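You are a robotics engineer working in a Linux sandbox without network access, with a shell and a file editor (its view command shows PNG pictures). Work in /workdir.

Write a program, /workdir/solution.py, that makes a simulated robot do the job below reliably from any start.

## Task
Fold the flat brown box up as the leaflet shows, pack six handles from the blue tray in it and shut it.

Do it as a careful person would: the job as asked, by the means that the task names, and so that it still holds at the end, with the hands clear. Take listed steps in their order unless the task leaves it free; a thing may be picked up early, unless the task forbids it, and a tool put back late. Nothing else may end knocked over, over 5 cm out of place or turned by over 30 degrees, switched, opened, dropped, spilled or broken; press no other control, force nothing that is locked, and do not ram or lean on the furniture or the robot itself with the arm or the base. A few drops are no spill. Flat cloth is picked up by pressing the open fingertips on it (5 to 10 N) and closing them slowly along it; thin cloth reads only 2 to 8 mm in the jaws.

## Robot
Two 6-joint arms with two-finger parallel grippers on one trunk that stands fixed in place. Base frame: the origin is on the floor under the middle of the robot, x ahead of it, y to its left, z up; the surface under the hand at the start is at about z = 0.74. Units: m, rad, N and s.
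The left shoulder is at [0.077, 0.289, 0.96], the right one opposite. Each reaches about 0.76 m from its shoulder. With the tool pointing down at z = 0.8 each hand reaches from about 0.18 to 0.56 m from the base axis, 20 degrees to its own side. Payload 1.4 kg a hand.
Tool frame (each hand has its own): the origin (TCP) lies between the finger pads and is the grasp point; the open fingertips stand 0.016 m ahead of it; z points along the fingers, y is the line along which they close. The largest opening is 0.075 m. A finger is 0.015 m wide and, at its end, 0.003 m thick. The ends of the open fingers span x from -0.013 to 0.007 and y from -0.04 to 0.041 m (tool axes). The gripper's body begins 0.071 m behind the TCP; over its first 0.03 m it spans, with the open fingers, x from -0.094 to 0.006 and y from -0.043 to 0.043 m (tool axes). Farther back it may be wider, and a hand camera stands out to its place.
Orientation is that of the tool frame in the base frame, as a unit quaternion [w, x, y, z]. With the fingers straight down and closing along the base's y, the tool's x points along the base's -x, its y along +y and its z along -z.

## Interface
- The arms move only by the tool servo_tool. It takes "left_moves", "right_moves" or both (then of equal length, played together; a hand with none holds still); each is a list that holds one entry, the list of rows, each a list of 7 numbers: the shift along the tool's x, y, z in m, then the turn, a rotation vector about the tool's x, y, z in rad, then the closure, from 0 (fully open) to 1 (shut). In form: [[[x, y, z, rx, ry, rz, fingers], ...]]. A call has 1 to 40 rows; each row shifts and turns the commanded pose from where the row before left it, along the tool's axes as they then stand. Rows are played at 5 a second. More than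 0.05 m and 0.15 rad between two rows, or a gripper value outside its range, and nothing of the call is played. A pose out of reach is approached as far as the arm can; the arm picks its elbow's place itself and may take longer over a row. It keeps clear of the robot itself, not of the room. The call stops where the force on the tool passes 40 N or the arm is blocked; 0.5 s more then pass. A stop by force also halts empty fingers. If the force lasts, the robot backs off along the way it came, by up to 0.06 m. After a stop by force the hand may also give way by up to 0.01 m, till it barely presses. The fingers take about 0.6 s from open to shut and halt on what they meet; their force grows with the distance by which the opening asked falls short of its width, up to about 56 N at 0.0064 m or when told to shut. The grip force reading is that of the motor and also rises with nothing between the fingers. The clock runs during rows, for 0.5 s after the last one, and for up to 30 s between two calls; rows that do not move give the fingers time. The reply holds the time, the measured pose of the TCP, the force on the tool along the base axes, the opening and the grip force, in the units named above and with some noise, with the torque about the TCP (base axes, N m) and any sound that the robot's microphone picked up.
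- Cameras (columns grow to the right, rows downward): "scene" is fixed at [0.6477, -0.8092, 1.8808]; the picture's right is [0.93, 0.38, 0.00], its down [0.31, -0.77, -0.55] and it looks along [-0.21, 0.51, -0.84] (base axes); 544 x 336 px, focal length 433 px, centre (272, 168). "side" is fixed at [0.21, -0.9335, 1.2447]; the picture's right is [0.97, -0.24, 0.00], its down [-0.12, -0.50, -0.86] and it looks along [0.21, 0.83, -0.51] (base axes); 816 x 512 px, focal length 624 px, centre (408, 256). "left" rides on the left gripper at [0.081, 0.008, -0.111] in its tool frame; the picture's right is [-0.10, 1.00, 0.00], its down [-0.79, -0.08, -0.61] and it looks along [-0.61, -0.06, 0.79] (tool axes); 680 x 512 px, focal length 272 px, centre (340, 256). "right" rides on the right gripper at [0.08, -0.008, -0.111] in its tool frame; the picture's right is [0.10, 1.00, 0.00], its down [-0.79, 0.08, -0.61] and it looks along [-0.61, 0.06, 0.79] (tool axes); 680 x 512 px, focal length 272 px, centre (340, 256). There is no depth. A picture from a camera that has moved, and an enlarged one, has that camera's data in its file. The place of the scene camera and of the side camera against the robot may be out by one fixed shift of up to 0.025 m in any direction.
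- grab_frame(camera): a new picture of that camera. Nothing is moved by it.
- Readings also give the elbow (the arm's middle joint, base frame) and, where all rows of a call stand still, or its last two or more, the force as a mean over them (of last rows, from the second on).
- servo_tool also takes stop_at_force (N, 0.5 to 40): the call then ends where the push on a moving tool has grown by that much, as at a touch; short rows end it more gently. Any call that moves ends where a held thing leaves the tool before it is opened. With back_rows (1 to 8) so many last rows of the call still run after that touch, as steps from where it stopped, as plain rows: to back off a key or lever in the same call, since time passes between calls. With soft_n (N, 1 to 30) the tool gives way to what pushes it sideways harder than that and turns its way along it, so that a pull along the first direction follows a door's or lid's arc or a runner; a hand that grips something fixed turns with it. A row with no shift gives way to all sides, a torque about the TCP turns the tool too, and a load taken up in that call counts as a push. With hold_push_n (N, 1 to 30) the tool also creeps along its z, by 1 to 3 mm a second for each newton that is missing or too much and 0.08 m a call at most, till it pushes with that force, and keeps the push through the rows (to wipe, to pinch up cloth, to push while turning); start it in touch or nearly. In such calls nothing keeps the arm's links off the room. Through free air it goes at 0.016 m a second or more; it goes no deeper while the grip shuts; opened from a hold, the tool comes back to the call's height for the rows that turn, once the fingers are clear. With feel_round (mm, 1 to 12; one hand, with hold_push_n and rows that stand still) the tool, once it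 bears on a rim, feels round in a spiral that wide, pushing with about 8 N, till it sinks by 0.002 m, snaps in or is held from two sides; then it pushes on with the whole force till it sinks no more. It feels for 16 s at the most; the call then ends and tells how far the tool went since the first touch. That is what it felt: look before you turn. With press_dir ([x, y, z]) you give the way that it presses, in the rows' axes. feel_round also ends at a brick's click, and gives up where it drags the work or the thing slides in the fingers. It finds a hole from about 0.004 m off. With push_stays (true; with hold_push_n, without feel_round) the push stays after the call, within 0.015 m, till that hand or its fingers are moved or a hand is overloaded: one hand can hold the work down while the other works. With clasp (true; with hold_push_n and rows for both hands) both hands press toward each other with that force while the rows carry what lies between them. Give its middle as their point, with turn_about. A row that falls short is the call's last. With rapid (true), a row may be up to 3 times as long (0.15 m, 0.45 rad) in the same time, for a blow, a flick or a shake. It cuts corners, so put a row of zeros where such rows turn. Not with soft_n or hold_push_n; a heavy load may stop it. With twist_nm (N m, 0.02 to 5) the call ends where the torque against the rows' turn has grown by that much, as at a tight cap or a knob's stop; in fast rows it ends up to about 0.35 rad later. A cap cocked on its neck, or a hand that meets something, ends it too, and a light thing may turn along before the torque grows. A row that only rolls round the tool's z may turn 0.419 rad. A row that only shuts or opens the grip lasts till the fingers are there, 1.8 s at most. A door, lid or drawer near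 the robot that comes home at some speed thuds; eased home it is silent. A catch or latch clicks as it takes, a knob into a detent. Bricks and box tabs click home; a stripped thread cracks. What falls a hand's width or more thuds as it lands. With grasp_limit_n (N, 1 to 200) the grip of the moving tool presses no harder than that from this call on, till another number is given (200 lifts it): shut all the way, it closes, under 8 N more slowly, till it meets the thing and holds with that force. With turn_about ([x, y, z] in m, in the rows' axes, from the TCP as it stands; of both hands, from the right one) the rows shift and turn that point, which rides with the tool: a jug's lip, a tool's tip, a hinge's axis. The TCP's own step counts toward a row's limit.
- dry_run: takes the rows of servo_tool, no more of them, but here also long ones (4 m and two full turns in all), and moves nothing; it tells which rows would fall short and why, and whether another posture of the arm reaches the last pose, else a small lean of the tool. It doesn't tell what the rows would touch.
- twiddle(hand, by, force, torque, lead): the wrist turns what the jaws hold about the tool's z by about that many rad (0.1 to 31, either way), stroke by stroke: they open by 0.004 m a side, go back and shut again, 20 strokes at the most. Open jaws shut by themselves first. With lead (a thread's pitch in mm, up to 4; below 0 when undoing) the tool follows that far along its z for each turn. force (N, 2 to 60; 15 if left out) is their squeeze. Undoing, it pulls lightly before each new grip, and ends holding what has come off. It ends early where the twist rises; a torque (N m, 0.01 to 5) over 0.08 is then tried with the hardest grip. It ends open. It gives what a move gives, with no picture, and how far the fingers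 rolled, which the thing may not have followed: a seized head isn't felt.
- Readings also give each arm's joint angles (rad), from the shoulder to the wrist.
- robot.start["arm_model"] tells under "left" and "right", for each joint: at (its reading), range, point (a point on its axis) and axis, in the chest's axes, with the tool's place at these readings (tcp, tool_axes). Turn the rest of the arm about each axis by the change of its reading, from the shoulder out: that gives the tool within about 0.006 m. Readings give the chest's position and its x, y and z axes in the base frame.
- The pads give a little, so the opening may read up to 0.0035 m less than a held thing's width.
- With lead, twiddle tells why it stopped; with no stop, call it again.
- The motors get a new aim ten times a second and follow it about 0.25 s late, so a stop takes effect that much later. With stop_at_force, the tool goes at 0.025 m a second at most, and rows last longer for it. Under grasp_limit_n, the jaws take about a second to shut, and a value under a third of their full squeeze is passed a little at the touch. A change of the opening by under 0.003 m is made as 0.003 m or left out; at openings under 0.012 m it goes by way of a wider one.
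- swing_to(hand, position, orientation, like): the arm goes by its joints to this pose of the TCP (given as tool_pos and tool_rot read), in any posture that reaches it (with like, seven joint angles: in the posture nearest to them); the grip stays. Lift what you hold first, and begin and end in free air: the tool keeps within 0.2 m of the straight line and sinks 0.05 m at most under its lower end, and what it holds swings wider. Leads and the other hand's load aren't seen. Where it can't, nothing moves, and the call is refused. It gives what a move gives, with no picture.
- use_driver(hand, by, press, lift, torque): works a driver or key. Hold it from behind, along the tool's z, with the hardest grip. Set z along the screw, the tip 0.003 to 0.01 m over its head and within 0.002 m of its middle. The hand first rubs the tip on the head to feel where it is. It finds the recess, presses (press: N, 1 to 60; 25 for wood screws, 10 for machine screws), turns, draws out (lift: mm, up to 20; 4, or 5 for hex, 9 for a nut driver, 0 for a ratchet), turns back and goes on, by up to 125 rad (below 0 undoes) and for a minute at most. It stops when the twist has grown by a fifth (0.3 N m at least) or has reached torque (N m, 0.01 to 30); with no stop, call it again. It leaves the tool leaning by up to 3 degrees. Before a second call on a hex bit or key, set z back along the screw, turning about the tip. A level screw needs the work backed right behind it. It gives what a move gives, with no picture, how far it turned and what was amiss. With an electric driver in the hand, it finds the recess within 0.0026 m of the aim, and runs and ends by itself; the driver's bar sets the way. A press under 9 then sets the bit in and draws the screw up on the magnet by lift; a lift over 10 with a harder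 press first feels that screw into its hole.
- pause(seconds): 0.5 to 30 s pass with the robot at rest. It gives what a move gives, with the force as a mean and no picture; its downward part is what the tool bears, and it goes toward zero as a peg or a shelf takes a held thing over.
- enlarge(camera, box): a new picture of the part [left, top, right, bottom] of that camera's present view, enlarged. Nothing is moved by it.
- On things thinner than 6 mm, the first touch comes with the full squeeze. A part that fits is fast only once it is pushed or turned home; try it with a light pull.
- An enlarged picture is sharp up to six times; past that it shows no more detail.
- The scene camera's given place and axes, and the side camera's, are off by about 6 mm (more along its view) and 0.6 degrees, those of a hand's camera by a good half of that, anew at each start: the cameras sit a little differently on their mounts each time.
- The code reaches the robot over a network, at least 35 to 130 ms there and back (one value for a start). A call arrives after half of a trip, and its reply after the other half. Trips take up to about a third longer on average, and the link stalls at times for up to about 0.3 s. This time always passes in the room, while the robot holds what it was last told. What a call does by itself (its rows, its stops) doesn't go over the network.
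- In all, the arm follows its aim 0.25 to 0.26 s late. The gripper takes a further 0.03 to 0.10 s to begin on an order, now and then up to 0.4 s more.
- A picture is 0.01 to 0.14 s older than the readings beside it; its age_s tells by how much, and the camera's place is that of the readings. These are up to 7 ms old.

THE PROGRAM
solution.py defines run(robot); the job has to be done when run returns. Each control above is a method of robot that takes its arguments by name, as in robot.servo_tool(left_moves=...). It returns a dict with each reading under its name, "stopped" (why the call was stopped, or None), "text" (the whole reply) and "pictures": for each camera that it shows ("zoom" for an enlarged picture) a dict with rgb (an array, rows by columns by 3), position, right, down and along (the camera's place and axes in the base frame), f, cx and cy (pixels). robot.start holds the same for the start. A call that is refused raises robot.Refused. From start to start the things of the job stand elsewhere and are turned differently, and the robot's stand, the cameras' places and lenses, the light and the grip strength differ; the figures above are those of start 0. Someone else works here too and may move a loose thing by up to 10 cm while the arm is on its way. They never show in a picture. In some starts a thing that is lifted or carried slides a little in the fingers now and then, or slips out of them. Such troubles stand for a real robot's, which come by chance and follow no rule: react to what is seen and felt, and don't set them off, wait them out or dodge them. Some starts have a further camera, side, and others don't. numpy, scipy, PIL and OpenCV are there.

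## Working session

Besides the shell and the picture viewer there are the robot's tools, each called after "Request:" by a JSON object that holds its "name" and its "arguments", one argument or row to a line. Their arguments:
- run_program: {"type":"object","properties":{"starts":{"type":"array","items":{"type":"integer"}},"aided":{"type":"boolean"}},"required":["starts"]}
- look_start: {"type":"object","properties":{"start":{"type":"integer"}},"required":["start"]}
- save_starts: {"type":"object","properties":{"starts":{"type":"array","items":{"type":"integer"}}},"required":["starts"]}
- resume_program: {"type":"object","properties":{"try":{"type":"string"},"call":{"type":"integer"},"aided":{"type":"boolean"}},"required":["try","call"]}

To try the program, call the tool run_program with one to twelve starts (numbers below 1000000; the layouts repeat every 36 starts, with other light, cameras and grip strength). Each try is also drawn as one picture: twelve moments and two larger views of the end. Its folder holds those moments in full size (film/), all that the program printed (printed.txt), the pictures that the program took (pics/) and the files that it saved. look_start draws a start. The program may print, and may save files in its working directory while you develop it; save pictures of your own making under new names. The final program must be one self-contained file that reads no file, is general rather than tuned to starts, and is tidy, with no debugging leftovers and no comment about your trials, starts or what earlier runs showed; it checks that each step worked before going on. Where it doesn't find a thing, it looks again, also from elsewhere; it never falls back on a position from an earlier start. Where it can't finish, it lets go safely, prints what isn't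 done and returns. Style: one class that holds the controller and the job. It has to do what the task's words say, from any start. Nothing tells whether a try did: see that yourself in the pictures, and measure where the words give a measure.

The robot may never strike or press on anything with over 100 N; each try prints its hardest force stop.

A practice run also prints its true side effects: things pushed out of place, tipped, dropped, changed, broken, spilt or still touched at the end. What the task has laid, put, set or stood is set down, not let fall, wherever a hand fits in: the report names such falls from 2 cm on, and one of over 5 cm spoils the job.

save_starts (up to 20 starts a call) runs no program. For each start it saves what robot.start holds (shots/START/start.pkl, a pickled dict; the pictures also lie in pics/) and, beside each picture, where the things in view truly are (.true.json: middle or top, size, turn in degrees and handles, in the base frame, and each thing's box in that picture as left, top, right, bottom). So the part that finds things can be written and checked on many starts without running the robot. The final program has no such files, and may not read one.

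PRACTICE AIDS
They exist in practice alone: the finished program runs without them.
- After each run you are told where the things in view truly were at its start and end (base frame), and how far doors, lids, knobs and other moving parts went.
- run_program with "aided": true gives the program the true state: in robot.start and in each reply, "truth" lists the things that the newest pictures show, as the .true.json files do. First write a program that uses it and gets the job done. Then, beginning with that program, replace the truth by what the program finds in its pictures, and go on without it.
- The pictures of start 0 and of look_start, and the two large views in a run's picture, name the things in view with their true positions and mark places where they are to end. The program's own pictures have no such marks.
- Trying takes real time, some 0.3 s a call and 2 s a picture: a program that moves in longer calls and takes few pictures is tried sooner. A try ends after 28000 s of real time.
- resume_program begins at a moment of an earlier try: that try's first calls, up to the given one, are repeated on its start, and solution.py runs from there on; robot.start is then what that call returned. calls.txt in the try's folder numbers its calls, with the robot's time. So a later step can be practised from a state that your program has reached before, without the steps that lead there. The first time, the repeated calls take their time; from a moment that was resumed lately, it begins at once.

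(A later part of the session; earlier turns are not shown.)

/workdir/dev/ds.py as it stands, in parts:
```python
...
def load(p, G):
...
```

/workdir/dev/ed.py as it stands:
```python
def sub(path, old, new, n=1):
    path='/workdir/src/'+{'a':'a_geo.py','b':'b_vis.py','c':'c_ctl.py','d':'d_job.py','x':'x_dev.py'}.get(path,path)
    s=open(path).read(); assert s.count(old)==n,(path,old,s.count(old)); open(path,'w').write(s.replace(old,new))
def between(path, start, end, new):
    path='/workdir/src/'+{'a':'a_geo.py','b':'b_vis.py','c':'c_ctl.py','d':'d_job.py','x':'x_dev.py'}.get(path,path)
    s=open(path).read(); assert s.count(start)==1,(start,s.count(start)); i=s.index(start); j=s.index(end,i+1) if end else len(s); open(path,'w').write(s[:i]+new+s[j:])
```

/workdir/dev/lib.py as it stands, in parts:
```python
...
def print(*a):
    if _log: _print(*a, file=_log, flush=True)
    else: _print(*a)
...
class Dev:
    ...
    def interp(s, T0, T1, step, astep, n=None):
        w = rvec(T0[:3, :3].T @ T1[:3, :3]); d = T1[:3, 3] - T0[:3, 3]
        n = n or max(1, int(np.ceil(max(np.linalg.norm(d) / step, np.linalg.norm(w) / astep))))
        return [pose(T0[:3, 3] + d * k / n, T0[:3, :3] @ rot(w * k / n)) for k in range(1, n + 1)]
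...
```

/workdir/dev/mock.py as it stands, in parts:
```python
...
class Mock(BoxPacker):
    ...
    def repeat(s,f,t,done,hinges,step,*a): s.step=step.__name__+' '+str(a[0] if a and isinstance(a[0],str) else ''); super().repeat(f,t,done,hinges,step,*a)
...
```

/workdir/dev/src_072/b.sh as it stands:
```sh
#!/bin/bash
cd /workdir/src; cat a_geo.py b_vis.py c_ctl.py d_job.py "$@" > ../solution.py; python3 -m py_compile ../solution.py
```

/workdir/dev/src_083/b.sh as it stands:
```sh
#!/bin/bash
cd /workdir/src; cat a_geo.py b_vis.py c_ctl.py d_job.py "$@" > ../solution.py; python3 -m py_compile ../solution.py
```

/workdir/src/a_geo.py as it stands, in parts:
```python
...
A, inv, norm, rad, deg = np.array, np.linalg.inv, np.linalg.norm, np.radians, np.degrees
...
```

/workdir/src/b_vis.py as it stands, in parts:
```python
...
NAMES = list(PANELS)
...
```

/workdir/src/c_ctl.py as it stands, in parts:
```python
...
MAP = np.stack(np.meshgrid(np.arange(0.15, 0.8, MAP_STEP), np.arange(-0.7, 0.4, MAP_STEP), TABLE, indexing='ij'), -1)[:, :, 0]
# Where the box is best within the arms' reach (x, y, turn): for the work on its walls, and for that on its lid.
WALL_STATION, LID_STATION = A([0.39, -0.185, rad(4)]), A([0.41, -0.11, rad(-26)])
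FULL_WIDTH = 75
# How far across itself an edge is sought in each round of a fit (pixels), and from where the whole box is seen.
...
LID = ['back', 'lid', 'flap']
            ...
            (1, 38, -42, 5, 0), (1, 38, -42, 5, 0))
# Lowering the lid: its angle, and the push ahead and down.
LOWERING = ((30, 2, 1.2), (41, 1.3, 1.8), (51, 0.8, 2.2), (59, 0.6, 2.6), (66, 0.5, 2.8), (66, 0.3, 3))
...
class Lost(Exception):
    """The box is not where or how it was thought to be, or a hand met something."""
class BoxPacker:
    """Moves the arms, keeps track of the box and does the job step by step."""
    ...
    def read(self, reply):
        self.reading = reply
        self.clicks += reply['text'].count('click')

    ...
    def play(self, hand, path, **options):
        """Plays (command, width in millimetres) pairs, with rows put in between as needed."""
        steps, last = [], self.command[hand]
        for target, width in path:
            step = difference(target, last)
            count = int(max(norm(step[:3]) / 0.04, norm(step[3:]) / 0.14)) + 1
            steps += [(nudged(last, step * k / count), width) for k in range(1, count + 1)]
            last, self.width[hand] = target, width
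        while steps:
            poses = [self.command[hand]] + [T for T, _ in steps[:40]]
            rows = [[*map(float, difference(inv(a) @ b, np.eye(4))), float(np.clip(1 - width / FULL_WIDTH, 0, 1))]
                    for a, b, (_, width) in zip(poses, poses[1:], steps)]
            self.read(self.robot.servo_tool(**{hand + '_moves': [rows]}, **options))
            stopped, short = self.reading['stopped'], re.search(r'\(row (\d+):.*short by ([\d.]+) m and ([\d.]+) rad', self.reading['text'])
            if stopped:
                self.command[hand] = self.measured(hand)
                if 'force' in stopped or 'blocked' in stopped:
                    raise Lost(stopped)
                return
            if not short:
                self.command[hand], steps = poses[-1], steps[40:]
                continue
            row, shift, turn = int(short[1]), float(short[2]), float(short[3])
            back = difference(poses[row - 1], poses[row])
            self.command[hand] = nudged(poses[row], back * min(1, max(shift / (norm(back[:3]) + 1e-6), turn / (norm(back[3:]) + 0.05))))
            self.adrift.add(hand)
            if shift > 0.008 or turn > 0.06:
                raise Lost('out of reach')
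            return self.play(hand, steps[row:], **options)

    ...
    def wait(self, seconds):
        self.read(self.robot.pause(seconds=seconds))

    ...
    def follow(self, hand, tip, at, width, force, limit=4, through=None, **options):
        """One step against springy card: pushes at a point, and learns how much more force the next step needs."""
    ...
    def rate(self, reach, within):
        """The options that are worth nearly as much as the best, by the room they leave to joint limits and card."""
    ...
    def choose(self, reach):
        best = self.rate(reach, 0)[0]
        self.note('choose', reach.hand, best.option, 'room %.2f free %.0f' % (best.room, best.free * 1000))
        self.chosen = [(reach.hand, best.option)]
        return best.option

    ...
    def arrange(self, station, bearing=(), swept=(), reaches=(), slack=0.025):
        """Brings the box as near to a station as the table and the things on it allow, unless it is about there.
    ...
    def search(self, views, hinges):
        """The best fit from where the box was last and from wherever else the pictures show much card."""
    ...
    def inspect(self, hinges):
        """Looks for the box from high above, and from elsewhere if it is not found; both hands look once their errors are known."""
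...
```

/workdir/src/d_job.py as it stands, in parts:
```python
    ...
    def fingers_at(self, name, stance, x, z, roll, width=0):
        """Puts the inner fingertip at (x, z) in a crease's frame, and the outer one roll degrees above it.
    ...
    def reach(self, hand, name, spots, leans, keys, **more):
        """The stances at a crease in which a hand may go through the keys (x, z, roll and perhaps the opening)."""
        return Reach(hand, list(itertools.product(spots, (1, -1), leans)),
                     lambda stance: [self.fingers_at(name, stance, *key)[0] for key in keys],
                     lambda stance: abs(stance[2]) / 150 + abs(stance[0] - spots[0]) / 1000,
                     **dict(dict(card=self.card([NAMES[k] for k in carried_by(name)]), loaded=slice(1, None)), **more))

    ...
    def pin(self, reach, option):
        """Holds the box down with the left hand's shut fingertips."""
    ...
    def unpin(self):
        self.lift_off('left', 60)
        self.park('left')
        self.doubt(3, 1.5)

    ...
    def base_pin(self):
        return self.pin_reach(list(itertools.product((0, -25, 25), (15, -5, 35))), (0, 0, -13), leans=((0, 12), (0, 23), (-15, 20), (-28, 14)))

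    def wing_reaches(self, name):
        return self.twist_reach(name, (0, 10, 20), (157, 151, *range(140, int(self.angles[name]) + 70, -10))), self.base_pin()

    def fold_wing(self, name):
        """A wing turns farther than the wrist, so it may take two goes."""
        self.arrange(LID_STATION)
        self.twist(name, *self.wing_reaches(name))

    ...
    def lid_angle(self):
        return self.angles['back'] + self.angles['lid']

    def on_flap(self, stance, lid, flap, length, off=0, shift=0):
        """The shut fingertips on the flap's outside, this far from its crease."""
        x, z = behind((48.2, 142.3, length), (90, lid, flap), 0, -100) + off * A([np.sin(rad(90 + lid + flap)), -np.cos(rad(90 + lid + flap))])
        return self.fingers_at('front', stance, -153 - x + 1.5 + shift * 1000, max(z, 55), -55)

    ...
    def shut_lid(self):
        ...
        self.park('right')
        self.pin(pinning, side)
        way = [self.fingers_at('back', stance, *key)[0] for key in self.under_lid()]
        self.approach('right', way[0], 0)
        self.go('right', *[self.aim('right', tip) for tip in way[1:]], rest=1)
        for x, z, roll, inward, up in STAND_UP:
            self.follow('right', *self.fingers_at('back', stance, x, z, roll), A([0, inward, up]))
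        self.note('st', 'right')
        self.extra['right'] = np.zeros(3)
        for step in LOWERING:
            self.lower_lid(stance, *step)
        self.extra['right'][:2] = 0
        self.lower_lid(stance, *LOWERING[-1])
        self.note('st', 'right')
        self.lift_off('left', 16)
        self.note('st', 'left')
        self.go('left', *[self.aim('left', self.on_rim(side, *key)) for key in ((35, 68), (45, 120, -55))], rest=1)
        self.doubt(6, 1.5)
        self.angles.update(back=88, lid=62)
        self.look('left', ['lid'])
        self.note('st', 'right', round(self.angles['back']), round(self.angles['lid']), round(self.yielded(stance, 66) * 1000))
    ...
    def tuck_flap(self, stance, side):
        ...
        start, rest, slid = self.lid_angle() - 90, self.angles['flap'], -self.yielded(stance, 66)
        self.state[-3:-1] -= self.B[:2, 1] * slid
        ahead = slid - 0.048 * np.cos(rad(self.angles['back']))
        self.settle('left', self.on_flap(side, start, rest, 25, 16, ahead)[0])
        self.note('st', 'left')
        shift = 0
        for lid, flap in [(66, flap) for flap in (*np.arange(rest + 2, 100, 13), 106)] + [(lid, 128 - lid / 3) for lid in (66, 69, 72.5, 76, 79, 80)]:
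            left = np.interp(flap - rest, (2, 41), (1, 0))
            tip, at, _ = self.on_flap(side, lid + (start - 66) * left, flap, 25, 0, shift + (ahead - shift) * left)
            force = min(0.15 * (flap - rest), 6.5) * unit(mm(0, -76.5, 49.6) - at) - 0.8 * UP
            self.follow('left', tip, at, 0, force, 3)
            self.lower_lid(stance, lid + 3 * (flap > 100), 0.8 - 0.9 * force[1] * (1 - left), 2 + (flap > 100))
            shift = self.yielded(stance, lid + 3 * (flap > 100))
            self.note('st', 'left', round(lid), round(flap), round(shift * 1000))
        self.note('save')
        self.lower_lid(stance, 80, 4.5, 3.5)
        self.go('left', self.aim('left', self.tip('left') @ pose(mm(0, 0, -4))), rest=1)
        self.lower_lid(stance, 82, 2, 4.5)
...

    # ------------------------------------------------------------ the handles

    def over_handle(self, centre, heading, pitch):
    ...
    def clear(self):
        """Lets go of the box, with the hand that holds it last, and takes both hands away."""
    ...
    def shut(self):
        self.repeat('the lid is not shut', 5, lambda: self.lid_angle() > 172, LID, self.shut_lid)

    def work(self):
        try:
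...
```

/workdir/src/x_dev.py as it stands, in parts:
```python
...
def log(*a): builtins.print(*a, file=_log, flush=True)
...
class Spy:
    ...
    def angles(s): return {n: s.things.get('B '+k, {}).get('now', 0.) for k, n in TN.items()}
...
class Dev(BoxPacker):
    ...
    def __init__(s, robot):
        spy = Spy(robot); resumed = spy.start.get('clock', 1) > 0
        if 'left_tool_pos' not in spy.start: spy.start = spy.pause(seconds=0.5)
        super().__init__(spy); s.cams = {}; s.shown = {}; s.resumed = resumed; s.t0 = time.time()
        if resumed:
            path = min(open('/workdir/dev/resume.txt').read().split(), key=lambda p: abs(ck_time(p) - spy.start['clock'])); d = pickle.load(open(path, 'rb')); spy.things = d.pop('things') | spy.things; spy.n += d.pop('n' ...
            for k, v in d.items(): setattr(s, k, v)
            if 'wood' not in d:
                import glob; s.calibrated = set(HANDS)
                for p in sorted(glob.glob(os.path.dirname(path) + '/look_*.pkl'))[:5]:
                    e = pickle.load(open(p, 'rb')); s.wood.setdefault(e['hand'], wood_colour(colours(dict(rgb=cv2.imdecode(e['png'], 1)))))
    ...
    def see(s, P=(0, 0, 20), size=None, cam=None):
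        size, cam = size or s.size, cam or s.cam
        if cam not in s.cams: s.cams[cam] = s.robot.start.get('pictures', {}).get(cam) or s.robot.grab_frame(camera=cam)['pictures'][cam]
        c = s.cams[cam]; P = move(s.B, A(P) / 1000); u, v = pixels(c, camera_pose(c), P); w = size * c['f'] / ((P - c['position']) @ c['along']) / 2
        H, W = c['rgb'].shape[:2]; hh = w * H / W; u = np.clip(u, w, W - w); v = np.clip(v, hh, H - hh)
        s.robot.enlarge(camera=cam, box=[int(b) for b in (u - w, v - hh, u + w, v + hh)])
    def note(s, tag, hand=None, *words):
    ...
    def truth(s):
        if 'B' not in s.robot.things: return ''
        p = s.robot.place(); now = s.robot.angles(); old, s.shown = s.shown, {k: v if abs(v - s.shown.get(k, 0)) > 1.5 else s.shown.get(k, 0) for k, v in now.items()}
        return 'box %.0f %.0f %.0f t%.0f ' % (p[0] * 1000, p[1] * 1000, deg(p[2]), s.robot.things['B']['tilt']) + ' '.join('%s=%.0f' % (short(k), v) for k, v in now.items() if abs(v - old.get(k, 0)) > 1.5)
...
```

```bash
cd /workdir; cat src/a_geo.py | sed -n 95,215p; sed -n 238,258p src/d_job.py
```

```text
def forward(hand, q):
    """The TCP's pose for the six joint angles."""
    out, across = A([np.cos(q[0]), np.sin(q[0]), 0]), A([-np.sin(q[0]), np.cos(q[0]), 0])
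    way = lambda pitch: np.sin(pitch) * out + np.cos(pitch) * UP
    link = way(q[1] + q[2] + q[3])
    wrist = SHOULDER[hand] + 0.02 * out + UPPER_ARM * way(q[1]) + FOREARM * way(q[1] + q[2] - FOREARM_BEND) + 0.074 * link
    z = np.cos(q[4]) * link + np.sin(q[4]) * across
    x = rot(z * q[5]) @ cross(across, link)
    return pose(wrist + 0.1665 * z + 0.044 * x, np.c_[x, cross(z, x), z])


def joint_angles(hand, T, offsets=0):
    """The joint angles for one or many poses of the TCP, the room left to the limits and the slack in the arm."""
    x, z = T[..., :3, 0], T[..., :3, 2]
    wrist = T[..., :3, 3] - 0.1665 * z - 0.044 * x - SHOULDER[hand]
    heading = np.arctan2(wrist[..., 1], wrist[..., 0])
    out = np.stack([np.cos(heading), np.sin(heading), 0 * heading], -1)
    dot = lambda a, b: np.sum(a * b, -1)
    pitch = np.arctan2(dot(z, out), z[..., 2]) % (2 * np.pi)
    ahead, above = dot(wrist, out) - 0.02 - 0.074 * np.sin(pitch), wrist[..., 2] - 0.074 * np.cos(pitch)
    span = np.hypot(ahead, above)
    bend = np.arccos(np.clip((span ** 2 - UPPER_ARM ** 2 - FOREARM ** 2) / (2 * UPPER_ARM * FOREARM), -1, 1))
    lift = np.arctan2(ahead, above) - np.arctan2(FOREARM * np.sin(bend), UPPER_ARM + FOREARM * np.cos(bend))
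    level = np.cos(pitch)[..., None] * out - np.sin(pitch)[..., None] * UP
    q = np.stack([heading, lift, bend + FOREARM_BEND, pitch - lift - bend - FOREARM_BEND,
                  np.arcsin(np.clip(dot(z, cross(UP, out)), -1, 1)), np.arctan2(dot(cross(level, x), z), dot(level, x))], -1) - offsets
    slack = UPPER_ARM + FOREARM - span
    return q, np.minimum.reduce([(WRIST_RANGE - abs(q[..., 3:])).min(-1), 3.05 - q[..., 2], 8 * slack - 0.03]), slack


def posture(hand, T):
    """The joint angles for a pose of the TCP, with the joints' places and the Jacobian there."""
    q, room, slack = joint_angles(hand, T)
    out, across = A([np.cos(q[0]), np.sin(q[0]), 0]), A([-np.sin(q[0]), np.cos(q[0]), 0])
    way = lambda pitch: np.sin(pitch) * out + np.cos(pitch) * UP
    shoulder, link = SHOULDER[hand] + 0.02 * out, way(q[1:4].sum())
    wrist = move(T, [-0.044, 0, -0.1665])
    joints = A([SHOULDER[hand], shoulder, shoulder + UPPER_ARM * way(q[1]), wrist - 0.074 * link, wrist, wrist])
    shafts = A([UP, across, across, across, cross(link, across), T[:3, 2]])
    return dict(q=q, J=np.c_[cross(shafts, T[:3, 3] - joints), shafts].T, joints=joints, room=float(room), slack=slack)


def eased(hand, T, slack=LEAST_SLACK, room=0.07):
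    """The pose, leant about the TCP as far as the arm needs to reach it."""
    for _ in range(40):
        arm = posture(hand, T)
        beyond = arm['q'][3:] - np.clip(arm['q'][3:], room - WRIST_RANGE, WRIST_RANGE - room)
        if arm['slack'] > slack and not beyond.any():
            break
        T = turn_about(T[:3, 3], -rad(1.5) * arm['J'][3:] @ np.r_[0, arm['slack'] <= slack, 0, np.sign(beyond)]) @ T
    return T


# An arm's errors: the offsets of its six joint readings, and a shift of the whole arm.
JOINT_OFFSET = rad([0, -1.7, 2.3, 0, 0, 0])
JOINT_SPREAD = rad([0.5, 0.5, 0.5, 2.5, 2.5, 2.5])
SAG, SAG_LEVER = A([0, 0.09, -0.03, 0.09, 0.09, 0]), A([0, 0.33, 0.2, 0.03, 0, 0])
FINGER_SET = pose(mm(-1.1, -0.3, 0.7))


def sag(T, J):
    """How far each joint bends under the hand's weight, beyond what is usual."""
    weight = np.r_[-UP, cross(UP, T[:3, :3] @ [-0.04, 0, -0.1])]
    return SAG * (J.T @ weight - SAG_LEVER)


def true_tool(hand, reading, errors):
    """Where the TCP is when it is read at this pose."""
    arm = posture(hand, reading)
    return pose(errors[6:]) @ forward(hand, arm['q'] + errors[:6] + sag(reading, arm['J'])) @ FINGER_SET


HAND_BALLS = A([
    (0, 0, 8, 7), (-4, 0, -8, 11), (-14, 0, -2, 6), (-22, 0, -14, 8), (-8, 0, -28, 17), (-32, 0, -32, 11),
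    (-12, 0, -50, 25), (-45, 0, -50, 22),
    (-78, 0, -52, 17), (-12, 25, -75, 20), (-12, -25, -75, 20), (-45, 25, -75, 20), (-45, -25, -75, 20),
    (-78, 25, -78, 20), (-78, -25, -78, 20), (-44, 0, -110, 34), (-44, 0, -145, 34), (-44, 0, -178, 34),
    (20, 0, -118, 10), (50, 0, -115, 10), (80, 0, -111, 20)]) / 1000
ARM_MARGIN = np.repeat(mm(-3, 4, -5, 12), (15, 3, 3, 13))[:, None] * [0, 0, 0, 1]
BODY_MARGIN = np.repeat(mm(-5, 2, -15, -9, -18, -5), (7, 8, 3, 2, 1, 3))[:, None] * [0, 0, 0, 1]


def arm_balls(hand, T):
    """Balls (x, y, z, radius) that cover the hand and its arm."""
    arm = posture(hand, T)
    _, shoulder, elbow, knuckle, wrist, _ = arm['joints']
    shaft, back = arm['J'][3:, 4], cross(unit(knuckle - elbow), arm['J'][3:, 3])
    balls = [[*(wrist + 0.05 * shaft), 0.035], [*(knuckle + 0.045 * shaft + 0.02 * unit(wrist - knuckle)), 0.03],
             [*knuckle, 0.04]]
    balls += [[*(elbow + (knuckle - elbow) * t + back * 0.058 * (1 - t)), 0.035] for t in np.linspace(0, 0.85, 6)]
    balls += [[*(shoulder + (elbow - shoulder) * t), 0.042] for t in np.linspace(0.4, 1, 4)]
    return np.vstack([np.c_[move(T, HAND_BALLS[:, :3]), HAND_BALLS[:, 3]], balls])


def clearance(balls, others):
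    balls, others = balls.reshape(-1, 4), others.reshape(-1, 4)
    return float(((cdist(balls[:, :3], others[:, :3]) - others[:, 3]).min(1, initial=1) - balls[:, 3]).min())


def arm_clearance(balls, others):
    """How far two arms stay from where the robot would stop them."""
    return clearance(balls + ARM_MARGIN, others + ARM_MARGIN)


def body_clearance(balls):
    """How far an arm stays from the plate and the post that it stands on."""
    hand = abs(balls[..., :24, :] + BODY_MARGIN)
    beyond = hand[..., :3] - PLATE_CORNER
    plate = norm(np.maximum(beyond, 0), axis=-1) + np.minimum(beyond.max(-1), 0) - hand[..., 3]
    post = np.hypot(norm(hand[..., :2] - POST[:2], axis=-1), np.maximum(hand[..., 2] - POST[2], 0)) - POST[3] - hand[..., 3]
    return float(min(plate.min(), post.min()))


def give(arm, force, lever):
    """How far the joints' commands lead while the hand pushes at a lever from the TCP, and the share that is allowed."""
    lead = arm['J'].T @ np.r_[force, cross(lever, force)] / STIFFNESS
    way = arm['J'] @ lead
    share = 1 / max(1, norm(way[:3]) / MOST_GIVE[0], norm(way[3:]) / MOST_GIVE[1])
    return lead * share, share
        at = lambda angle, **angles: self.pinch(name, grasp, angle, **angles)
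        before = lambda back: pose(at(self.angles[name])[:3, 3], at(start)[:3, :3]) @ pose(mm(0, 0, -back))
        self.park('left')
        self.approach('right', before(50), 36)
        self.pin(pinning, spot)
        self.look('right')
        self.settle('right', before(30))
        self.settle('right', before(0))
        self.grip('right', 0, grasp_limit_n=40)
        self.note('pinch', 'right', name)
        pinched, rest = self.gap('right') > 1, self.angles[name]
        if pinched:
            bent = lambda angle: {hinge: np.interp(angle, [start, start + 40], [self.angles[hinge], held[hinge]]) for hinge in held}
            turn = lambda a, b, step: [self.aim('right', at(angle, **bent(angle)), twisting.force) for angle in np.r_[a:b:step, b]]
            self.go('right', *turn(start, end, 7.5))
            self.wait(5)
            self.note('over', 'right', name)
            rest = max(rest, 0.64 * (end - 13))
            self.go('right', *turn(end, max(rest, start), -8), self.aim('right', at(max(rest, start))), rest=1)
        self.grip('right', 25)
        self.go('right', *[self.toward('right', self.tip('right') @ pose(mm(0, 0, -back))) for back in (6, 25, 45)], rest=1)
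```

```bash
cd /workdir; cat > dev/wmap.py <<'E'
import sys,os,pickle,time
exec(''.join(open('/workdir/src/'+f).read() for f in ('a_geo.py','b_vis.py','c_ctl.py','d_job.py')))
class R: start=pickle.load(open('/workdir/shots/3/start.pkl','rb'))
d=BoxPacker(R); ck=pickle.load(open('/workdir/runs/096_start3/ck_454.pkl','rb'))
for k,v in ck.items(): setattr(d,k,v)
d.free=d.free*0+0.2
name=sys.argv[1]; d.angles[name]=0
for yaw in eval(sys.argv[2]):
    for y in (-0.11,-0.16,-0.21):
        row=[]
        for x in (0.37,0.39,0.41,0.44):
            d.state[-3:]=x,y,rad(yaw); c=d.rate(d.wing_reaches(name)[0],0)[0]
            row.append('%5.2f r%.2f f%3.0f e%3d'%(c.worth,c.room,c.free*1000,c.option[2]))
        print(yaw,y,' | '.join(row),flush=True)
E
(OMP_NUM_THREADS=1 python3 dev/wmap.py "far wing" "(-26,-16,-6)" > /tmp/w2.txt &); OMP_NUM_THREADS=1 timeout 500 python3 dev/wmap.py "near wing" "(-26,-16,-6)"; cat /tmp/w2.txt
```

```text
-26 -0.11 -2.00 r0.24 f-22 e 90 | -1.42 r0.27 f-15 e100 | -1.07 r0.18 f -9 e 90 | -0.66 r0.13 f -6 e140
-26 -0.16 -2.66 r0.22 f-34 e130 | -1.37 r0.41 f-15 e110 | -1.37 r0.37 f-15 e110 | -0.69 r0.20 f  1 e 90
-26 -0.21 -1.65 r0.28 f-18 e 90 | -1.37 r0.31 f-19 e130 | -1.32 r0.35 f-15 e120 | -0.74 r0.34 f -9 e110
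-16 -0.11 -1.32 r0.30 f-15 e120 | -1.34 r0.23 f-15 e120 | -0.82 r0.17 f -5 e100 | -0.64 r0.28 f  1 e 90
-16 -0.16 -1.32 r0.30 f-15 e120 | -1.14 r0.32 f-12 e120 | -0.69 r0.27 f -9 e120 | -0.62 r0.35 f -1 e100
-16 -0.21 -0.61 r0.24 f -9 e140 | -0.64 r0.33 f -9 e130 | -0.58 r0.29 f -7 e120 | -0.45 r0.46 f -1 e100
-6 -0.11 -0.69 r0.33 f -9 e120 | -0.69 r0.30 f -9 e120 | -0.62 r0.41 f -1 e100 | -0.45 r0.39 f -1 e100
-6 -0.16 -0.63 r0.22 f -9 e140 | -0.45 r0.45 f -1 e100 | -0.45 r0.45 f -1 e100 | -0.45 r0.43 f -1 e100
-6 -0.21 -0.45 r0.38 f -1 e100 | -0.45 r0.30 f -1 e110 | -0.43 r0.27 f -1 e110 | -0.45 r0.38 f -1 e100
-26 -0.11 -0.25 r0.25 f  2 e120 | -0.25 r0.27 f  2 e120 | -0.25 r0.29 f  2 e120 | -0.25 r0.32 f  2 e120
-26 -0.16 -0.31 r0.30 f -0 e110 | -0.31 r0.33 f -0 e110 | -0.30 r0.27 f  6 e110 | -0.30 r0.28 f  6 e110
-26 -0.21 -0.36 r0.28 f -0 e100 | -0.36 r0.29 f -0 e100 | -0.36 r0.27 f -0 e100 | -0.34 r0.22 f -0 e110
-16 -0.11 -0.31 r0.30 f -0 e110 | -0.31 r0.32 f -0 e110 | -0.31 r0.33 f -0 e110 | -0.31 r0.27 f -0 e110
-16 -0.16 -0.36 r0.26 f -0 e100 | -0.38 r0.22 f -0 e100 | -0.41 r0.15 f -0 e110 | -0.59 r0.06 f -0 e110
-16 -0.21 -0.55 r0.08 f -0 e100 | -0.88 r0.02 f -0 e100 | -1.25 r-0.02 f  4 e110 | -2.61 r-0.27 f -0 e110
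-6 -0.11 -0.44 r0.17 f -0 e100 | -0.46 r0.10 f -0 e110 | -1.00 r0.02 f  4 e110 | -2.23 r-0.21 f -0 e110
-6 -0.16 -1.10 r0.01 f  8 e100 | -1.63 r-0.08 f  4 e110 | -2.78 r-0.30 f -0 e110 | -2.79 r-0.29 f  2 e110
-6 -0.21 -2.51 r-0.23 f  4 e110 | -3.13 r-0.19 f-15 e120 | -3.11 r-0.36 f -0 e110 | -3.74 r-0.44 f  4 e110
```

```bash
cd /workdir; python3 - <<'E'
import sys
sys.path.insert(0,'/workdir/dev')
from ed import *
sub('c', """                    raise Lost(stopped)
                return
""", """                    raise Lost(stopped)
                row = re.search(r'row (\\d+)', stopped)
                return self.play(hand, steps[max(int(row[1]) - 1, 1) if row else 40:], **options)
""")
sub('c', """# Where the box is best within the arms' reach (x, y, turn): for the work on its walls, and for that on its lid.
WALL_STATION, LID_STATION = A([0.39, -0.185, rad(4)]), A([0.41, -0.11, rad(-26)])
""", """# Where the box is best within the arms' reach (x, y, turn): for the work on its walls, on its lid and on its near wing.
WALL_STATION, LID_STATION, WING_STATION = A([0.39, -0.185, rad(4)]), A([0.41, -0.11, rad(-26)]), A([0.44, -0.14, rad(-12)])
""")
sub('c', """# Lowering the lid: its angle""", """# Spreading the fingers behind the lid: the upper fingertip's x and z, the roll and the opening.
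SPREADING = ((2, 56, -50, 24), (-7, 70, -56, 40), (-17, 86, -61, 56))
# Lowering the lid: its angle""")
sub('d', """        self.extra['right'] = np.zeros(3)
        for step in LOWERING:
""", """        self.extra['right'] = np.zeros(3)
        for key in SPREADING:
            self.follow('right', *self.fingers_at('back', stance, *key), A([0, 2, -0.5]), 0.5)
        for step in LOWERING:
""")
sub('d', """            tip, at, _ = self.on_flap(side, lid + (start - 66) * left, flap, 25, 0, shift + (ahead - shift) * left)
""", """            length = np.interp(lid, (66, 72), (25, 17))
            tip, at, _ = self.on_flap(side, lid + (start - 66) * left, flap, length, 0, shift + (ahead - shift) * left)
""")
sub('d', '''        """A wing turns farther than the wrist, so it may take two goes."""
        self.arrange(LID_STATION)
''', '''        """A wing turns farther than the wrist, so it may take two goes; the near one needs room beside the trunk."""
        cramped = lambda choice: choice.free < -0.012 or choice.room < 0.08
        if 'far' in name:
            self.arrange(LID_STATION)
        elif self.shunned or any(cramped(self.rate(reach, 0)[0]) for reach in self.wing_reaches(name)):
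            self.arrange(WING_STATION, reaches=[self.base_pin()], slack=0.015)
''')
sub('d', '''    # ------------------------------------------------------------ the handles
''', '''    def press_lid(self):
        """Presses the lid home, where its flap has not gone all the way in."""
        pressing = self.reach('left', 'front', (0,), (0, -12, 12, -22, 22), ((-24, 58, -25), (-24, 100, -25)),
                              card=self.card(NAMES), force=(0, 0, -10), loaded=slice(1))
        self.pin(pressing, self.choose(pressing))
        self.unpin()
        self.inspect(LID)
        self.note('off', 'left')

    # ------------------------------------------------------------ the handles
''')
sub('d', """LID, self.shut_lid)
""", """LID, self.shut_lid)
        self.repeat('the lid stays a little ajar', 2, lambda: self.lid_angle() > 176, LID, self.press_lid)
""")
E
cat > src/e15.py <<'E'
@guard
def run(robot):
    d = Dev(robot); d.quiet = ('planted', 'shut', 'follow', 'eased'); d.shots = ('pinned',)
    try:
        d.shut()
    finally:
        d.clear(); d.wait(1); d.see(); log('END', d.truth())
E
bash src/b.sh x_dev.py e15.py; echo "/workdir/runs/096_start10/ck_689.pkl" > dev/resume.txt
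```

```text
(no output)
```

Request:
{"name": "resume_program", "arguments": {
  "try": "096_start10",
  "call": 689,
  "aided": true
}}

```text
start 10: the program ran to its end; ended at 1503 s after 19 calls; force stops 0; side effects: none; picture: runs/098_start10/film.png
truly, at the start (base frame, m): flat brown box middle [0.405, -0.232, 0.741], turned 171.0 degrees; handle middle [0.522, 0.062, 0.757], turned 88.0 degrees; flat brown box inside top [0.405, -0.234, 0.743], turned 171.0 degrees; handle middle [0.606, 0.052, 0.757], turned 77.0 degrees; handle middle [0.429, 0.0, 0.757], turned 91.0 degrees; handle middle [0.437, 0.072, 0.757], turned 81.0 degrees; handle middle [0.598, -0.019, 0.757], turned 87.0 degrees; handle middle [0.513, -0.01, 0.757], turned 80.0 degrees; flat brown box right front ear middle [0.311, -0.115, 0.741], turned to -0.0 degrees (shut 90.0, open 0.0); flat brown box right side middle [0.296, -0.216, 0.741], turned to 0.0 degrees (shut 90.0, open 0.0); flat brown box inner wall middle [0.428, -0.079, 0.741], turned to 0.0 degrees (shut 90.0, open 0.0); blue tray middle [0.517, 0.026, 0.746], turned 83.0 degrees; flat brown box front wall middle [0.42, -0.133, 0.741], turned to -0.0 degrees (shut 90.0, open 0.0); flat brown box wall top middle [0.424, -0.106, 0.741], turned to -0.0 degrees (shut 90.0, open 0.0); flat brown box right back ear middle [0.281, -0.315, 0.741], turned to 0.0 degrees (shut 90.0, open 0.0); flat brown box back wall middle [0.39, -0.332, 0.741], turned to -0.0 degrees (shut 90.0, open 0.0)
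truly, at the end (base frame, m): flat brown box middle [0.412, -0.143, 0.741], turned 158.0 degrees; flat brown box back wall middle [0.382, -0.215, 0.766], turned to 87.5 degrees (shut 90.0, open 0.0); flat brown box lid middle [0.409, -0.15, 0.786], turned to 95.1 degrees (shut 90.0, open 0.0); flat brown box right lid wing middle [0.333, -0.117, 0.768], turned to 87.8 degrees (shut 90.0, open 0.0); flat brown box right side middle [0.331, -0.111, 0.766], turned to 89.7 degrees (shut 90.0, open 0.0); flat brown box left lid wing middle [0.486, -0.179, 0.768], turned to 87.9 degrees (shut 90.0, open 0.0); flat brown box left side middle [0.492, -0.175, 0.766], turned to 90.2 degrees (shut 90.0, open 0.0); flat brown box wall top middle [0.439, -0.075, 0.79], turned to 83.7 degrees (shut 90.0, open 0.0); flat brown box lid flap middle [0.436, -0.083, 0.763], turned to 84.2 degrees (shut 90.0, open 0.0); flat brown box inner wall middle [0.438, -0.078, 0.767], turned to 95.7 degrees (shut 90.0, open 0.0); flat brown box front wall middle [0.44, -0.072, 0.766], turned to 89.4 degrees (shut 90.0, open 0.0); flat brown box left front ear middle [0.492, -0.096, 0.765], turned to 89.6 degrees (shut 90.0, open 0.0); blue tray middle [0.517, 0.026, 0.746], turned 83.0 degrees
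truly, parts that move: flat brown box right front ear turns from 90 (shut) to 0 (open) degrees: -0 at the start, -0 to -0 on the way, -0 at the end; flat brown box right side turns from 90 (shut) to 0 (open) degrees: 0 at the start, 0 to 89.7 on the way, 89.7 at the end; flat brown box inner wall turns from 90 (shut) to 0 (open) degrees: 0 at the start, 0 to 97.8 on the way, 95.7 at the end; flat brown box front wall turns from 90 (shut) to 0 (open) degrees: -0 at the start, -0 to 90.6 on the way, 89.4 at the end; flat brown box wall top turns from 90 (shut) to 0 (open) degrees: -0 at the start, -0 to 83.7 on the way, 83.7 at the end; flat brown box right back ear turns from 90 (shut) to 0 (open) degrees: 0 at the start, 0 to 92.2 on the way, 89.6 at the end; flat brown box back wall turns from 90 (shut) to 0 (open) degrees: -0 at the start, -0 to 90.6 on the way, 87.5 at the end; flat brown box left side turns from 90 (shut) to 0 (open) degrees: 90.5 at the start, 90.2 to 90.5 on the way, 90.2 at the end
```

```bash
cd /workdir; cut -c1-190 runs/098_start10/log.txt
```

```text
   choose left (0, 1, -22) room 0.40 free 70
pinned  l #697 [-8 58 44] F 2 -0 8  box 412 -143 -22 t0 front=89 rim=84 inner=96 back=87 lid=95 flap=84 fs=90 ns=90 ffe=90 nfe=90 fbe=89 nbe=89 fw=88 nw=88
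   lost  the fingertips have slid off the box
   seen #705 l sh 0.86 good 128 moved -3 7 2 err -0 -1 -0.2 | back 88 lid 92 flap 86
-- ck 705 real 54
END box 412 -143 -22 t0 
```

```bash
cd /workdir; python3 - <<'E'
import sys
sys.path.insert(0,'/workdir/dev')
from ed import *
sub('d', "((-24, 58, -25), (-24, 100, -25))", "((-24, 57, -25), (-24, 100, -25))")
sub('d', "force=(0, 0, -10), loaded=slice(1))", "force=(0, 0, -4), loaded=slice(1))")
E
bash src/b.sh x_dev.py e15.py
```

```text
(no output)
```

Request:
{"name": "resume_program", "arguments": {
  "try": "096_start10",
  "call": 689,
  "aided": true
}}

```text
start 10: the program ran to its end; ended at 1504 s after 19 calls; force stops 0; side effects: none; picture: runs/099_start10/film.png
truly, at the start (base frame, m): flat brown box middle [0.405, -0.232, 0.741], turned 171.0 degrees; handle middle [0.522, 0.062, 0.757], turned 88.0 degrees; flat brown box inside top [0.405, -0.234, 0.743], turned 171.0 degrees; handle middle [0.606, 0.052, 0.757], turned 77.0 degrees; handle middle [0.429, 0.0, 0.757], turned 91.0 degrees; handle middle [0.437, 0.072, 0.757], turned 81.0 degrees; handle middle [0.598, -0.019, 0.757], turned 87.0 degrees; handle middle [0.513, -0.01, 0.757], turned 80.0 degrees; flat brown box right front ear middle [0.311, -0.115, 0.741], turned to -0.0 degrees (shut 90.0, open 0.0); flat brown box right side middle [0.296, -0.216, 0.741], turned to 0.0 degrees (shut 90.0, open 0.0); flat brown box inner wall middle [0.428, -0.079, 0.741], turned to 0.0 degrees (shut 90.0, open 0.0); blue tray middle [0.517, 0.026, 0.746], turned 83.0 degrees; flat brown box front wall middle [0.42, -0.133, 0.741], turned to -0.0 degrees (shut 90.0, open 0.0); flat brown box wall top middle [0.424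, -0.106, 0.741], turned to -0.0 degrees (shut 90.0, open 0.0); flat brown box right back ear middle [0.281, -0.315, 0.741], turned to 0.0 degrees (shut 90.0, open 0.0); flat brown box back wall middle [0.39, -0.332, 0.741], turned to -0.0 degrees (shut 90.0, open 0.0)
truly, at the end (base frame, m): flat brown box middle [0.415, -0.147, 0.741], turned 157.0 degrees; flat brown box right back ear middle [0.332, -0.191, 0.766], turned to 89.7 degrees (shut 90.0, open 0.0); flat brown box back wall middle [0.385, -0.218, 0.766], turned to 87.5 degrees (shut 90.0, open 0.0); flat brown box lid middle [0.412, -0.153, 0.787], turned to 94.4 degrees (shut 90.0, open 0.0); flat brown box right lid wing middle [0.337, -0.119, 0.769], turned to 87.8 degrees (shut 90.0, open 0.0); flat brown box right side middle [0.335, -0.113, 0.766], turned to 89.5 degrees (shut 90.0, open 0.0); flat brown box left lid wing middle [0.489, -0.183, 0.769], turned to 87.9 degrees (shut 90.0, open 0.0); flat brown box left side middle [0.495, -0.18, 0.766], turned to 90.2 degrees (shut 90.0, open 0.0); flat brown box wall top middle [0.443, -0.079, 0.79], turned to 83.6 degrees (shut 90.0, open 0.0); flat brown box inner wall middle [0.442, -0.082, 0.767], turned to 95.5 degrees (shut 90.0, open 0.0); flat brown box front wall middle [0.444, -0.076, 0.766], turned to 89.4 degrees (shut 90.0, open 0.0); blue tray middle [0.517, 0.026, 0.746], turned 83.0 degrees
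truly, parts that move: flat brown box right front ear turns from 90 (shut) to 0 (open) degrees: -0 at the start, -0 to -0 on the way, -0 at the end; flat brown box right side turns from 90 (shut) to 0 (open) degrees: 0 at the start, 0 to 89.5 on the way, 89.5 at the end; flat brown box inner wall turns from 90 (shut) to 0 (open) degrees: 0 at the start, 0 to 95.7 on the way, 95.5 at the end; flat brown box front wall turns from 90 (shut) to 0 (open) degrees: -0 at the start, -0 to 89.4 on the way, 89.4 at the end; flat brown box wall top turns from 90 (shut) to 0 (open) degrees: -0 at the start, -0 to 83.6 on the way, 83.6 at the end; flat brown box right back ear turns from 90 (shut) to 0 (open) degrees: 0 at the start, 0 to 89.8 on the way, 89.7 at the end; flat brown box back wall turns from 90 (shut) to 0 (open) degrees: -0 at the start, -0 to 87.6 on the way, 87.5 at the end; flat brown box lid flap turns from 90 (shut) to 0 (open) degrees: 90.9 at the start, 85.3 to 90.9 on the way, 85.3 at the end
```

```bash
cd /workdir; cut -c1-190 runs/099_start10/log.txt; bash src/b.sh x_dev.py e14.py; echo "/workdir/runs/096_start10/ck_622.pkl /workdir/runs/096_start2/ck_646.pkl" > dev/resume.txt
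```

```text
   choose left (0, 1, -22) room 0.40 free 69
pinned  l #697 [-4 56 48] F -1 -0 1  box 415 -147 -23 t0 front=89 rim=84 inner=96 back=88 lid=94 flap=86 fs=90 ns=90 ffe=90 nfe=90 fbe=89 nbe=90 fw=88 nw=88
   lost  the fingertips have slid off the box
   seen #705 l sh 0.86 good 128 moved -0 4 1 err -0 -1 0.2 | back 88 lid 92 flap 86
-- ck 705 real 37
END box 415 -147 -23 t0 
```

Request:
{"name": "resume_program", "arguments": {
  "try": "096_start10",
  "call": 622,
  "aided": true
}}

```text
start 10: the program ran to its end; ended at 1494 s after 129 calls; force stops 0; side effects: none; picture: runs/100_start10/film.png
truly, at the start (base frame, m): flat brown box middle [0.405, -0.232, 0.741], turned 171.0 degrees; handle middle [0.522, 0.062, 0.757], turned 88.0 degrees; flat brown box inside top [0.405, -0.234, 0.743], turned 171.0 degrees; handle middle [0.606, 0.052, 0.757], turned 77.0 degrees; handle middle [0.429, 0.0, 0.757], turned 91.0 degrees; handle middle [0.437, 0.072, 0.757], turned 81.0 degrees; handle middle [0.598, -0.019, 0.757], turned 87.0 degrees; handle middle [0.513, -0.01, 0.757], turned 80.0 degrees; flat brown box right front ear middle [0.311, -0.115, 0.741], turned to -0.0 degrees (shut 90.0, open 0.0); flat brown box right side middle [0.296, -0.216, 0.741], turned to 0.0 degrees (shut 90.0, open 0.0); flat brown box inner wall middle [0.428, -0.079, 0.741], turned to 0.0 degrees (shut 90.0, open 0.0); blue tray middle [0.517, 0.026, 0.746], turned 83.0 degrees; flat brown box front wall middle [0.42, -0.133, 0.741], turned to -0.0 degrees (shut 90.0, open 0.0); flat brown box wall top middle [0.424, -0.106, 0.741], turned to -0.0 degrees (shut 90.0, open 0.0); flat brown box right back ear middle [0.281, -0.315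, 0.741], turned to 0.0 degrees (shut 90.0, open 0.0); flat brown box back wall middle [0.39, -0.332, 0.741], turned to -0.0 degrees (shut 90.0, open 0.0)
truly, at the end (base frame, m): flat brown box middle [0.415, -0.148, 0.741], turned 156.0 degrees; flat brown box wall top middle [0.445, -0.081, 0.79], turned to 81.7 degrees (shut 90.0, open 0.0); flat brown box lid flap middle [0.441, -0.088, 0.776], turned to 88.8 degrees (shut 90.0, open 0.0); flat brown box front wall middle [0.446, -0.078, 0.766], turned to 89.5 degrees (shut 90.0, open 0.0); flat brown box inner wall middle [0.443, -0.084, 0.767], turned to 97.3 degrees (shut 90.0, open 0.0); blue tray middle [0.517, 0.026, 0.746], turned 83.0 degrees; flat brown box right back ear middle [0.33, -0.19, 0.766], turned to 89.4 degrees (shut 90.0, open 0.0); flat brown box back wall middle [0.383, -0.219, 0.766], turned to 87.2 degrees (shut 90.0, open 0.0); flat brown box left front ear middle [0.497, -0.104, 0.765], turned to 89.6 degrees (shut 90.0, open 0.0); flat brown box lid middle [0.412, -0.154, 0.793], turned to 90.3 degrees (shut 90.0, open 0.0); flat brown box right lid wing middle [0.338, -0.117, 0.774], turned to 87.7 degrees (shut 90.0, open 0.0); flat brown box right side middle [0.335, -0.112, 0.766], turned to 88.9 degrees (shut 90.0, open 0.0); flat brown box left lid wing middle [0.489, -0.185, 0.774], turned to 87.9 degrees (shut 90.0, open 0.0); flat brown box left side middle [0.493, -0.183, 0.766], turned to 90.3 degrees (shut 90.0, open 0.0)
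truly, parts that move: flat brown box right front ear turns from 90 (shut) to 0 (open) degrees: -0 at the start, -0 to 90.8 on the way, 90.8 at the end; flat brown box right side turns from 90 (shut) to 0 (open) degrees: 0 at the start, 0 to 88.9 on the way, 88.9 at the end; flat brown box inner wall turns from 90 (shut) to 0 (open) degrees: 0 at the start, 0 to 97.8 on the way, 97.3 at the end; flat brown box front wall turns from 90 (shut) to 0 (open) degrees: -0 at the start, -0 to 90.6 on the way, 89.5 at the end; flat brown box wall top turns from 90 (shut) to 0 (open) degrees: -0 at the start, -0 to 81.7 on the way, 81.7 at the end; flat brown box right back ear turns from 90 (shut) to 0 (open) degrees: 0 at the start, 0 to 91.8 on the way, 89.4 at the end; flat brown box back wall turns from 90 (shut) to 0 (open) degrees: -0 at the start, -0 to 90.6 on the way, 87.2 at the end; flat brown box left side turns from 90 (shut) to 0 (open) degrees: 90.5 at the start, 90.3 to 90.5 on the way, 90.3 at the end
```

```bash
cd /workdir; cut -c1-150 runs/100_start10/log.txt | tail -n +14
```

```text
636 r [-97 42] dv 2 yaw -25 t 0 back=67 lid=17 flap~56 fw=87 nw~88 
637 r [-85 46] dv 2 yaw -25 t 0 back=82 lid=17 flap~56 fw=87 nw~88 
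638 r [-78 46] dv 2 yaw -25 t 0 back=91 lid=18 flap~56 fw=87 nw~88 [-41, -5, 35]
639 r [-78 46] dv 2 yaw -25 t 0 back=91 lid=18 flap~56 fw=87 nw~88 
640 r [-93 39|-77 57] dv 4 yaw -24 t 0 back=88 lid=19 flap~56 fw~87 nw=88 [-40, -4, 36]
641 r [-91 40|-68 73] dv 4 yaw -24 t 0 back=90 lid=23 flap~56 fw~87 nw=88 [-40, -5, 36]
642 r [-87 37|-60 86] dv 4 yaw -24 t 0 back=90 lid=25 flap~56 fw~87 nw=88 
643 r [-80 38|-49 103] dv 4 yaw -24 t 0 back=90 lid=26 flap~56 fw~87 nw=88 
644 r [-82 39|-43 96] dv 4 yaw -24 t 0 back=91 lid=34 flap~56 fw~87 nw=88 
645 r [-81 39|-36 88] dv 4 yaw -24 t 0 back=91 lid=45 flap=56 fw~87 nw~88 
646 r [-82 40|-33 81] dv 4 yaw -24 t 0 back=91 lid=52 flap=55 fw~87 nw~88 
647 r [-83 38|-30 74] dv 4 yaw -24 t 0 back=91 lid=61 flap=55 fw~87 nw~88 
648 r [-83 38|-31 74] dv 4 yaw -24 t 0 back=91 lid=61 flap=55 fw~87 nw~88 
649 r [-82 39|-30 74] dv 4 yaw -24 t 0 back=91 lid=61 flap=55 fw~87 nw~88 [-41, -5, 36]
650 l [69 57] dv 4 yaw -24 t 0 back=91 lid=61 flap=55 fw~87 nw~88 
651 l [117 113] dv 4 yaw -24 t 0 back=91 lid=61 flap=55 fw=88 nw=88 [-40, -5, 36]
-- ck 652 real 111
653 l [83 115] dv 4 yaw -24 t 0 back=91 lid=61 flap=55 fw~88 nw=88 
654 l [82 119] dv 4 yaw -24 t 0 back=91 lid=61 flap=55 fw=88 nw=88 
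655 l [76 103] dv 4 yaw -24 t 0 back=91 lid=61 flap=56 fw~88 nw~88 
656 r [-81 39|-29 75] dv 4 yaw -24 t 0 back=91 lid=61 flap=56 fw~88 nw~88 
657 l [69 97] dv 4 yaw -24 t 0 back=90 lid=61 flap=70 fw~88 nw~88 
658 r [-80 40|-28 76] dv 4 yaw -24 t 0 back=90 lid=62 flap=70 fw~88 nw~88 
659 l [63 92] dv 4 yaw -24 t 0 back=90 lid=62 flap=83 fw~88 nw~88 [-41, -5, 36]
660 r [-78 41|-26 77] dv 4 yaw -24 t 0 back=89 lid=63 flap=82 fw~88 nw~88 
661 l [56 86] dv 4 yaw -24 t 0 back=89 lid=63 flap=99 fw~88 nw~88 
662 r [-77 40|-26 77] dv 4 yaw -24 t 0 back=89 lid=63 flap=100 fw~88 nw~88 [-41, -5, 36]
663 l [56 80] dv 4 yaw -24 t 0 back=89 lid=63 flap=103 fw~88 nw~88 
664 r [-77 41|-26 74] dv 5 yaw -24 t 0 back=91 lid=63 flap=107 fw~88 nw~88 [-41, -5, 37]
665 l [55 80] dv 5 yaw -24 t 0 back=91 lid=63 flap=106 fw~88 nw~88 
666 r [-77 41|-26 74] dv 5 yaw -24 t 0 back=91 lid=63 flap=106 fw~88 nw~88 
667 l [55 80] dv 5 yaw -24 t 0 back=91 lid=63 flap=106 fw~88 nw~88 [-41, -4, 37]
668 r [-77 42|-25 72] dv 5 yaw -24 t 0 back=91 lid=66 flap=107 fw~88 nw~88 [-41, -5, 36]
669 l [56 80] dv 5 yaw -24 t 0 back=91 lid=66 flap=106 fw~88 nw~88 
670 r [-77 42|-24 69] dv 5 yaw -24 t 0 back=90 lid=69 flap=101 fw~88 nw~88 [-41, -5, 36]
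671 l [60 70] dv 5 yaw -24 t 0 back=91 lid=69 flap=101 fw~88 nw~88 
672 r [-77 42|-22 66] dv 5 yaw -24 t 0 back=90 lid=72 flap=101 fw~88 nw~88 
673 l [62 63] dv 5 yaw -24 t 0 back=91 lid=72 flap=99 fw~88 nw~88 
674 r [-77 41|-21 63] dv 5 yaw -24 t 0 back=91 lid=76 flap=99 fw~88 nw~88 
675 l [62 61] dv 5 yaw -24 t 0 back=91 lid=76 flap=99 fw~88 nw~88 
676 r [-77 41|-21 62] dv 5 yaw -24 t 0 back=91 lid=76 flap=99 fw~88 nw~88 
-- ck 676 real 175
677 r [-80 40|-24 62] dv 5 yaw -24 t 0 back=88 lid=79 flap=95 fw~88 nw~88 
678 l [64 60] dv 5 yaw -24 t 0 back=88 lid=79 flap=95 fw~88 nw~88 
679 r [-83 39|-26 60] dv 5 yaw -24 t 0 back=86 lid=82 flap=92 fw~88 nw~88 
680 l [101 94] dv 5 yaw -24 t 0 back=86 lid=82 flap=92 fw~88 nw~88 
681 r [-82 39|-27 55] dv 5 yaw -24 t 0 back=87 lid=86 flap=91 fw~88 nw~88 [-41, -4, 36]
682 r [-82 38|-26 51] dv 5 yaw -24 t 0 back=87 lid=90 flap=89 fw~88 nw~88 
683 r [-82 39|-26 51] dv 5 yaw -24 t 0 back=87 lid=90 flap=89 fw~88 nw~88 
-- ck 683 real 193
684 r [-84 47|-28 59] dv 5 yaw -24 t 0 back=87 lid=90 flap=89 fw~88 nw~88 
   seen #691 l sh 0.82 good 128 moved -1 4 1 err -1 -1 -0.6 flap 49(89) | back 88 lid 91 flap 49
off     r #691 [-38 -257 203|-70 -189 202] F 1 -0 0 gap 75.0 g 0 box 415 -148 -24 t0 front=90 rim=82 inner=97 back=87 lid=90 flap=89 fs=90 ns=89 ffe=9
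END box 415 -148 -24 t0 
```

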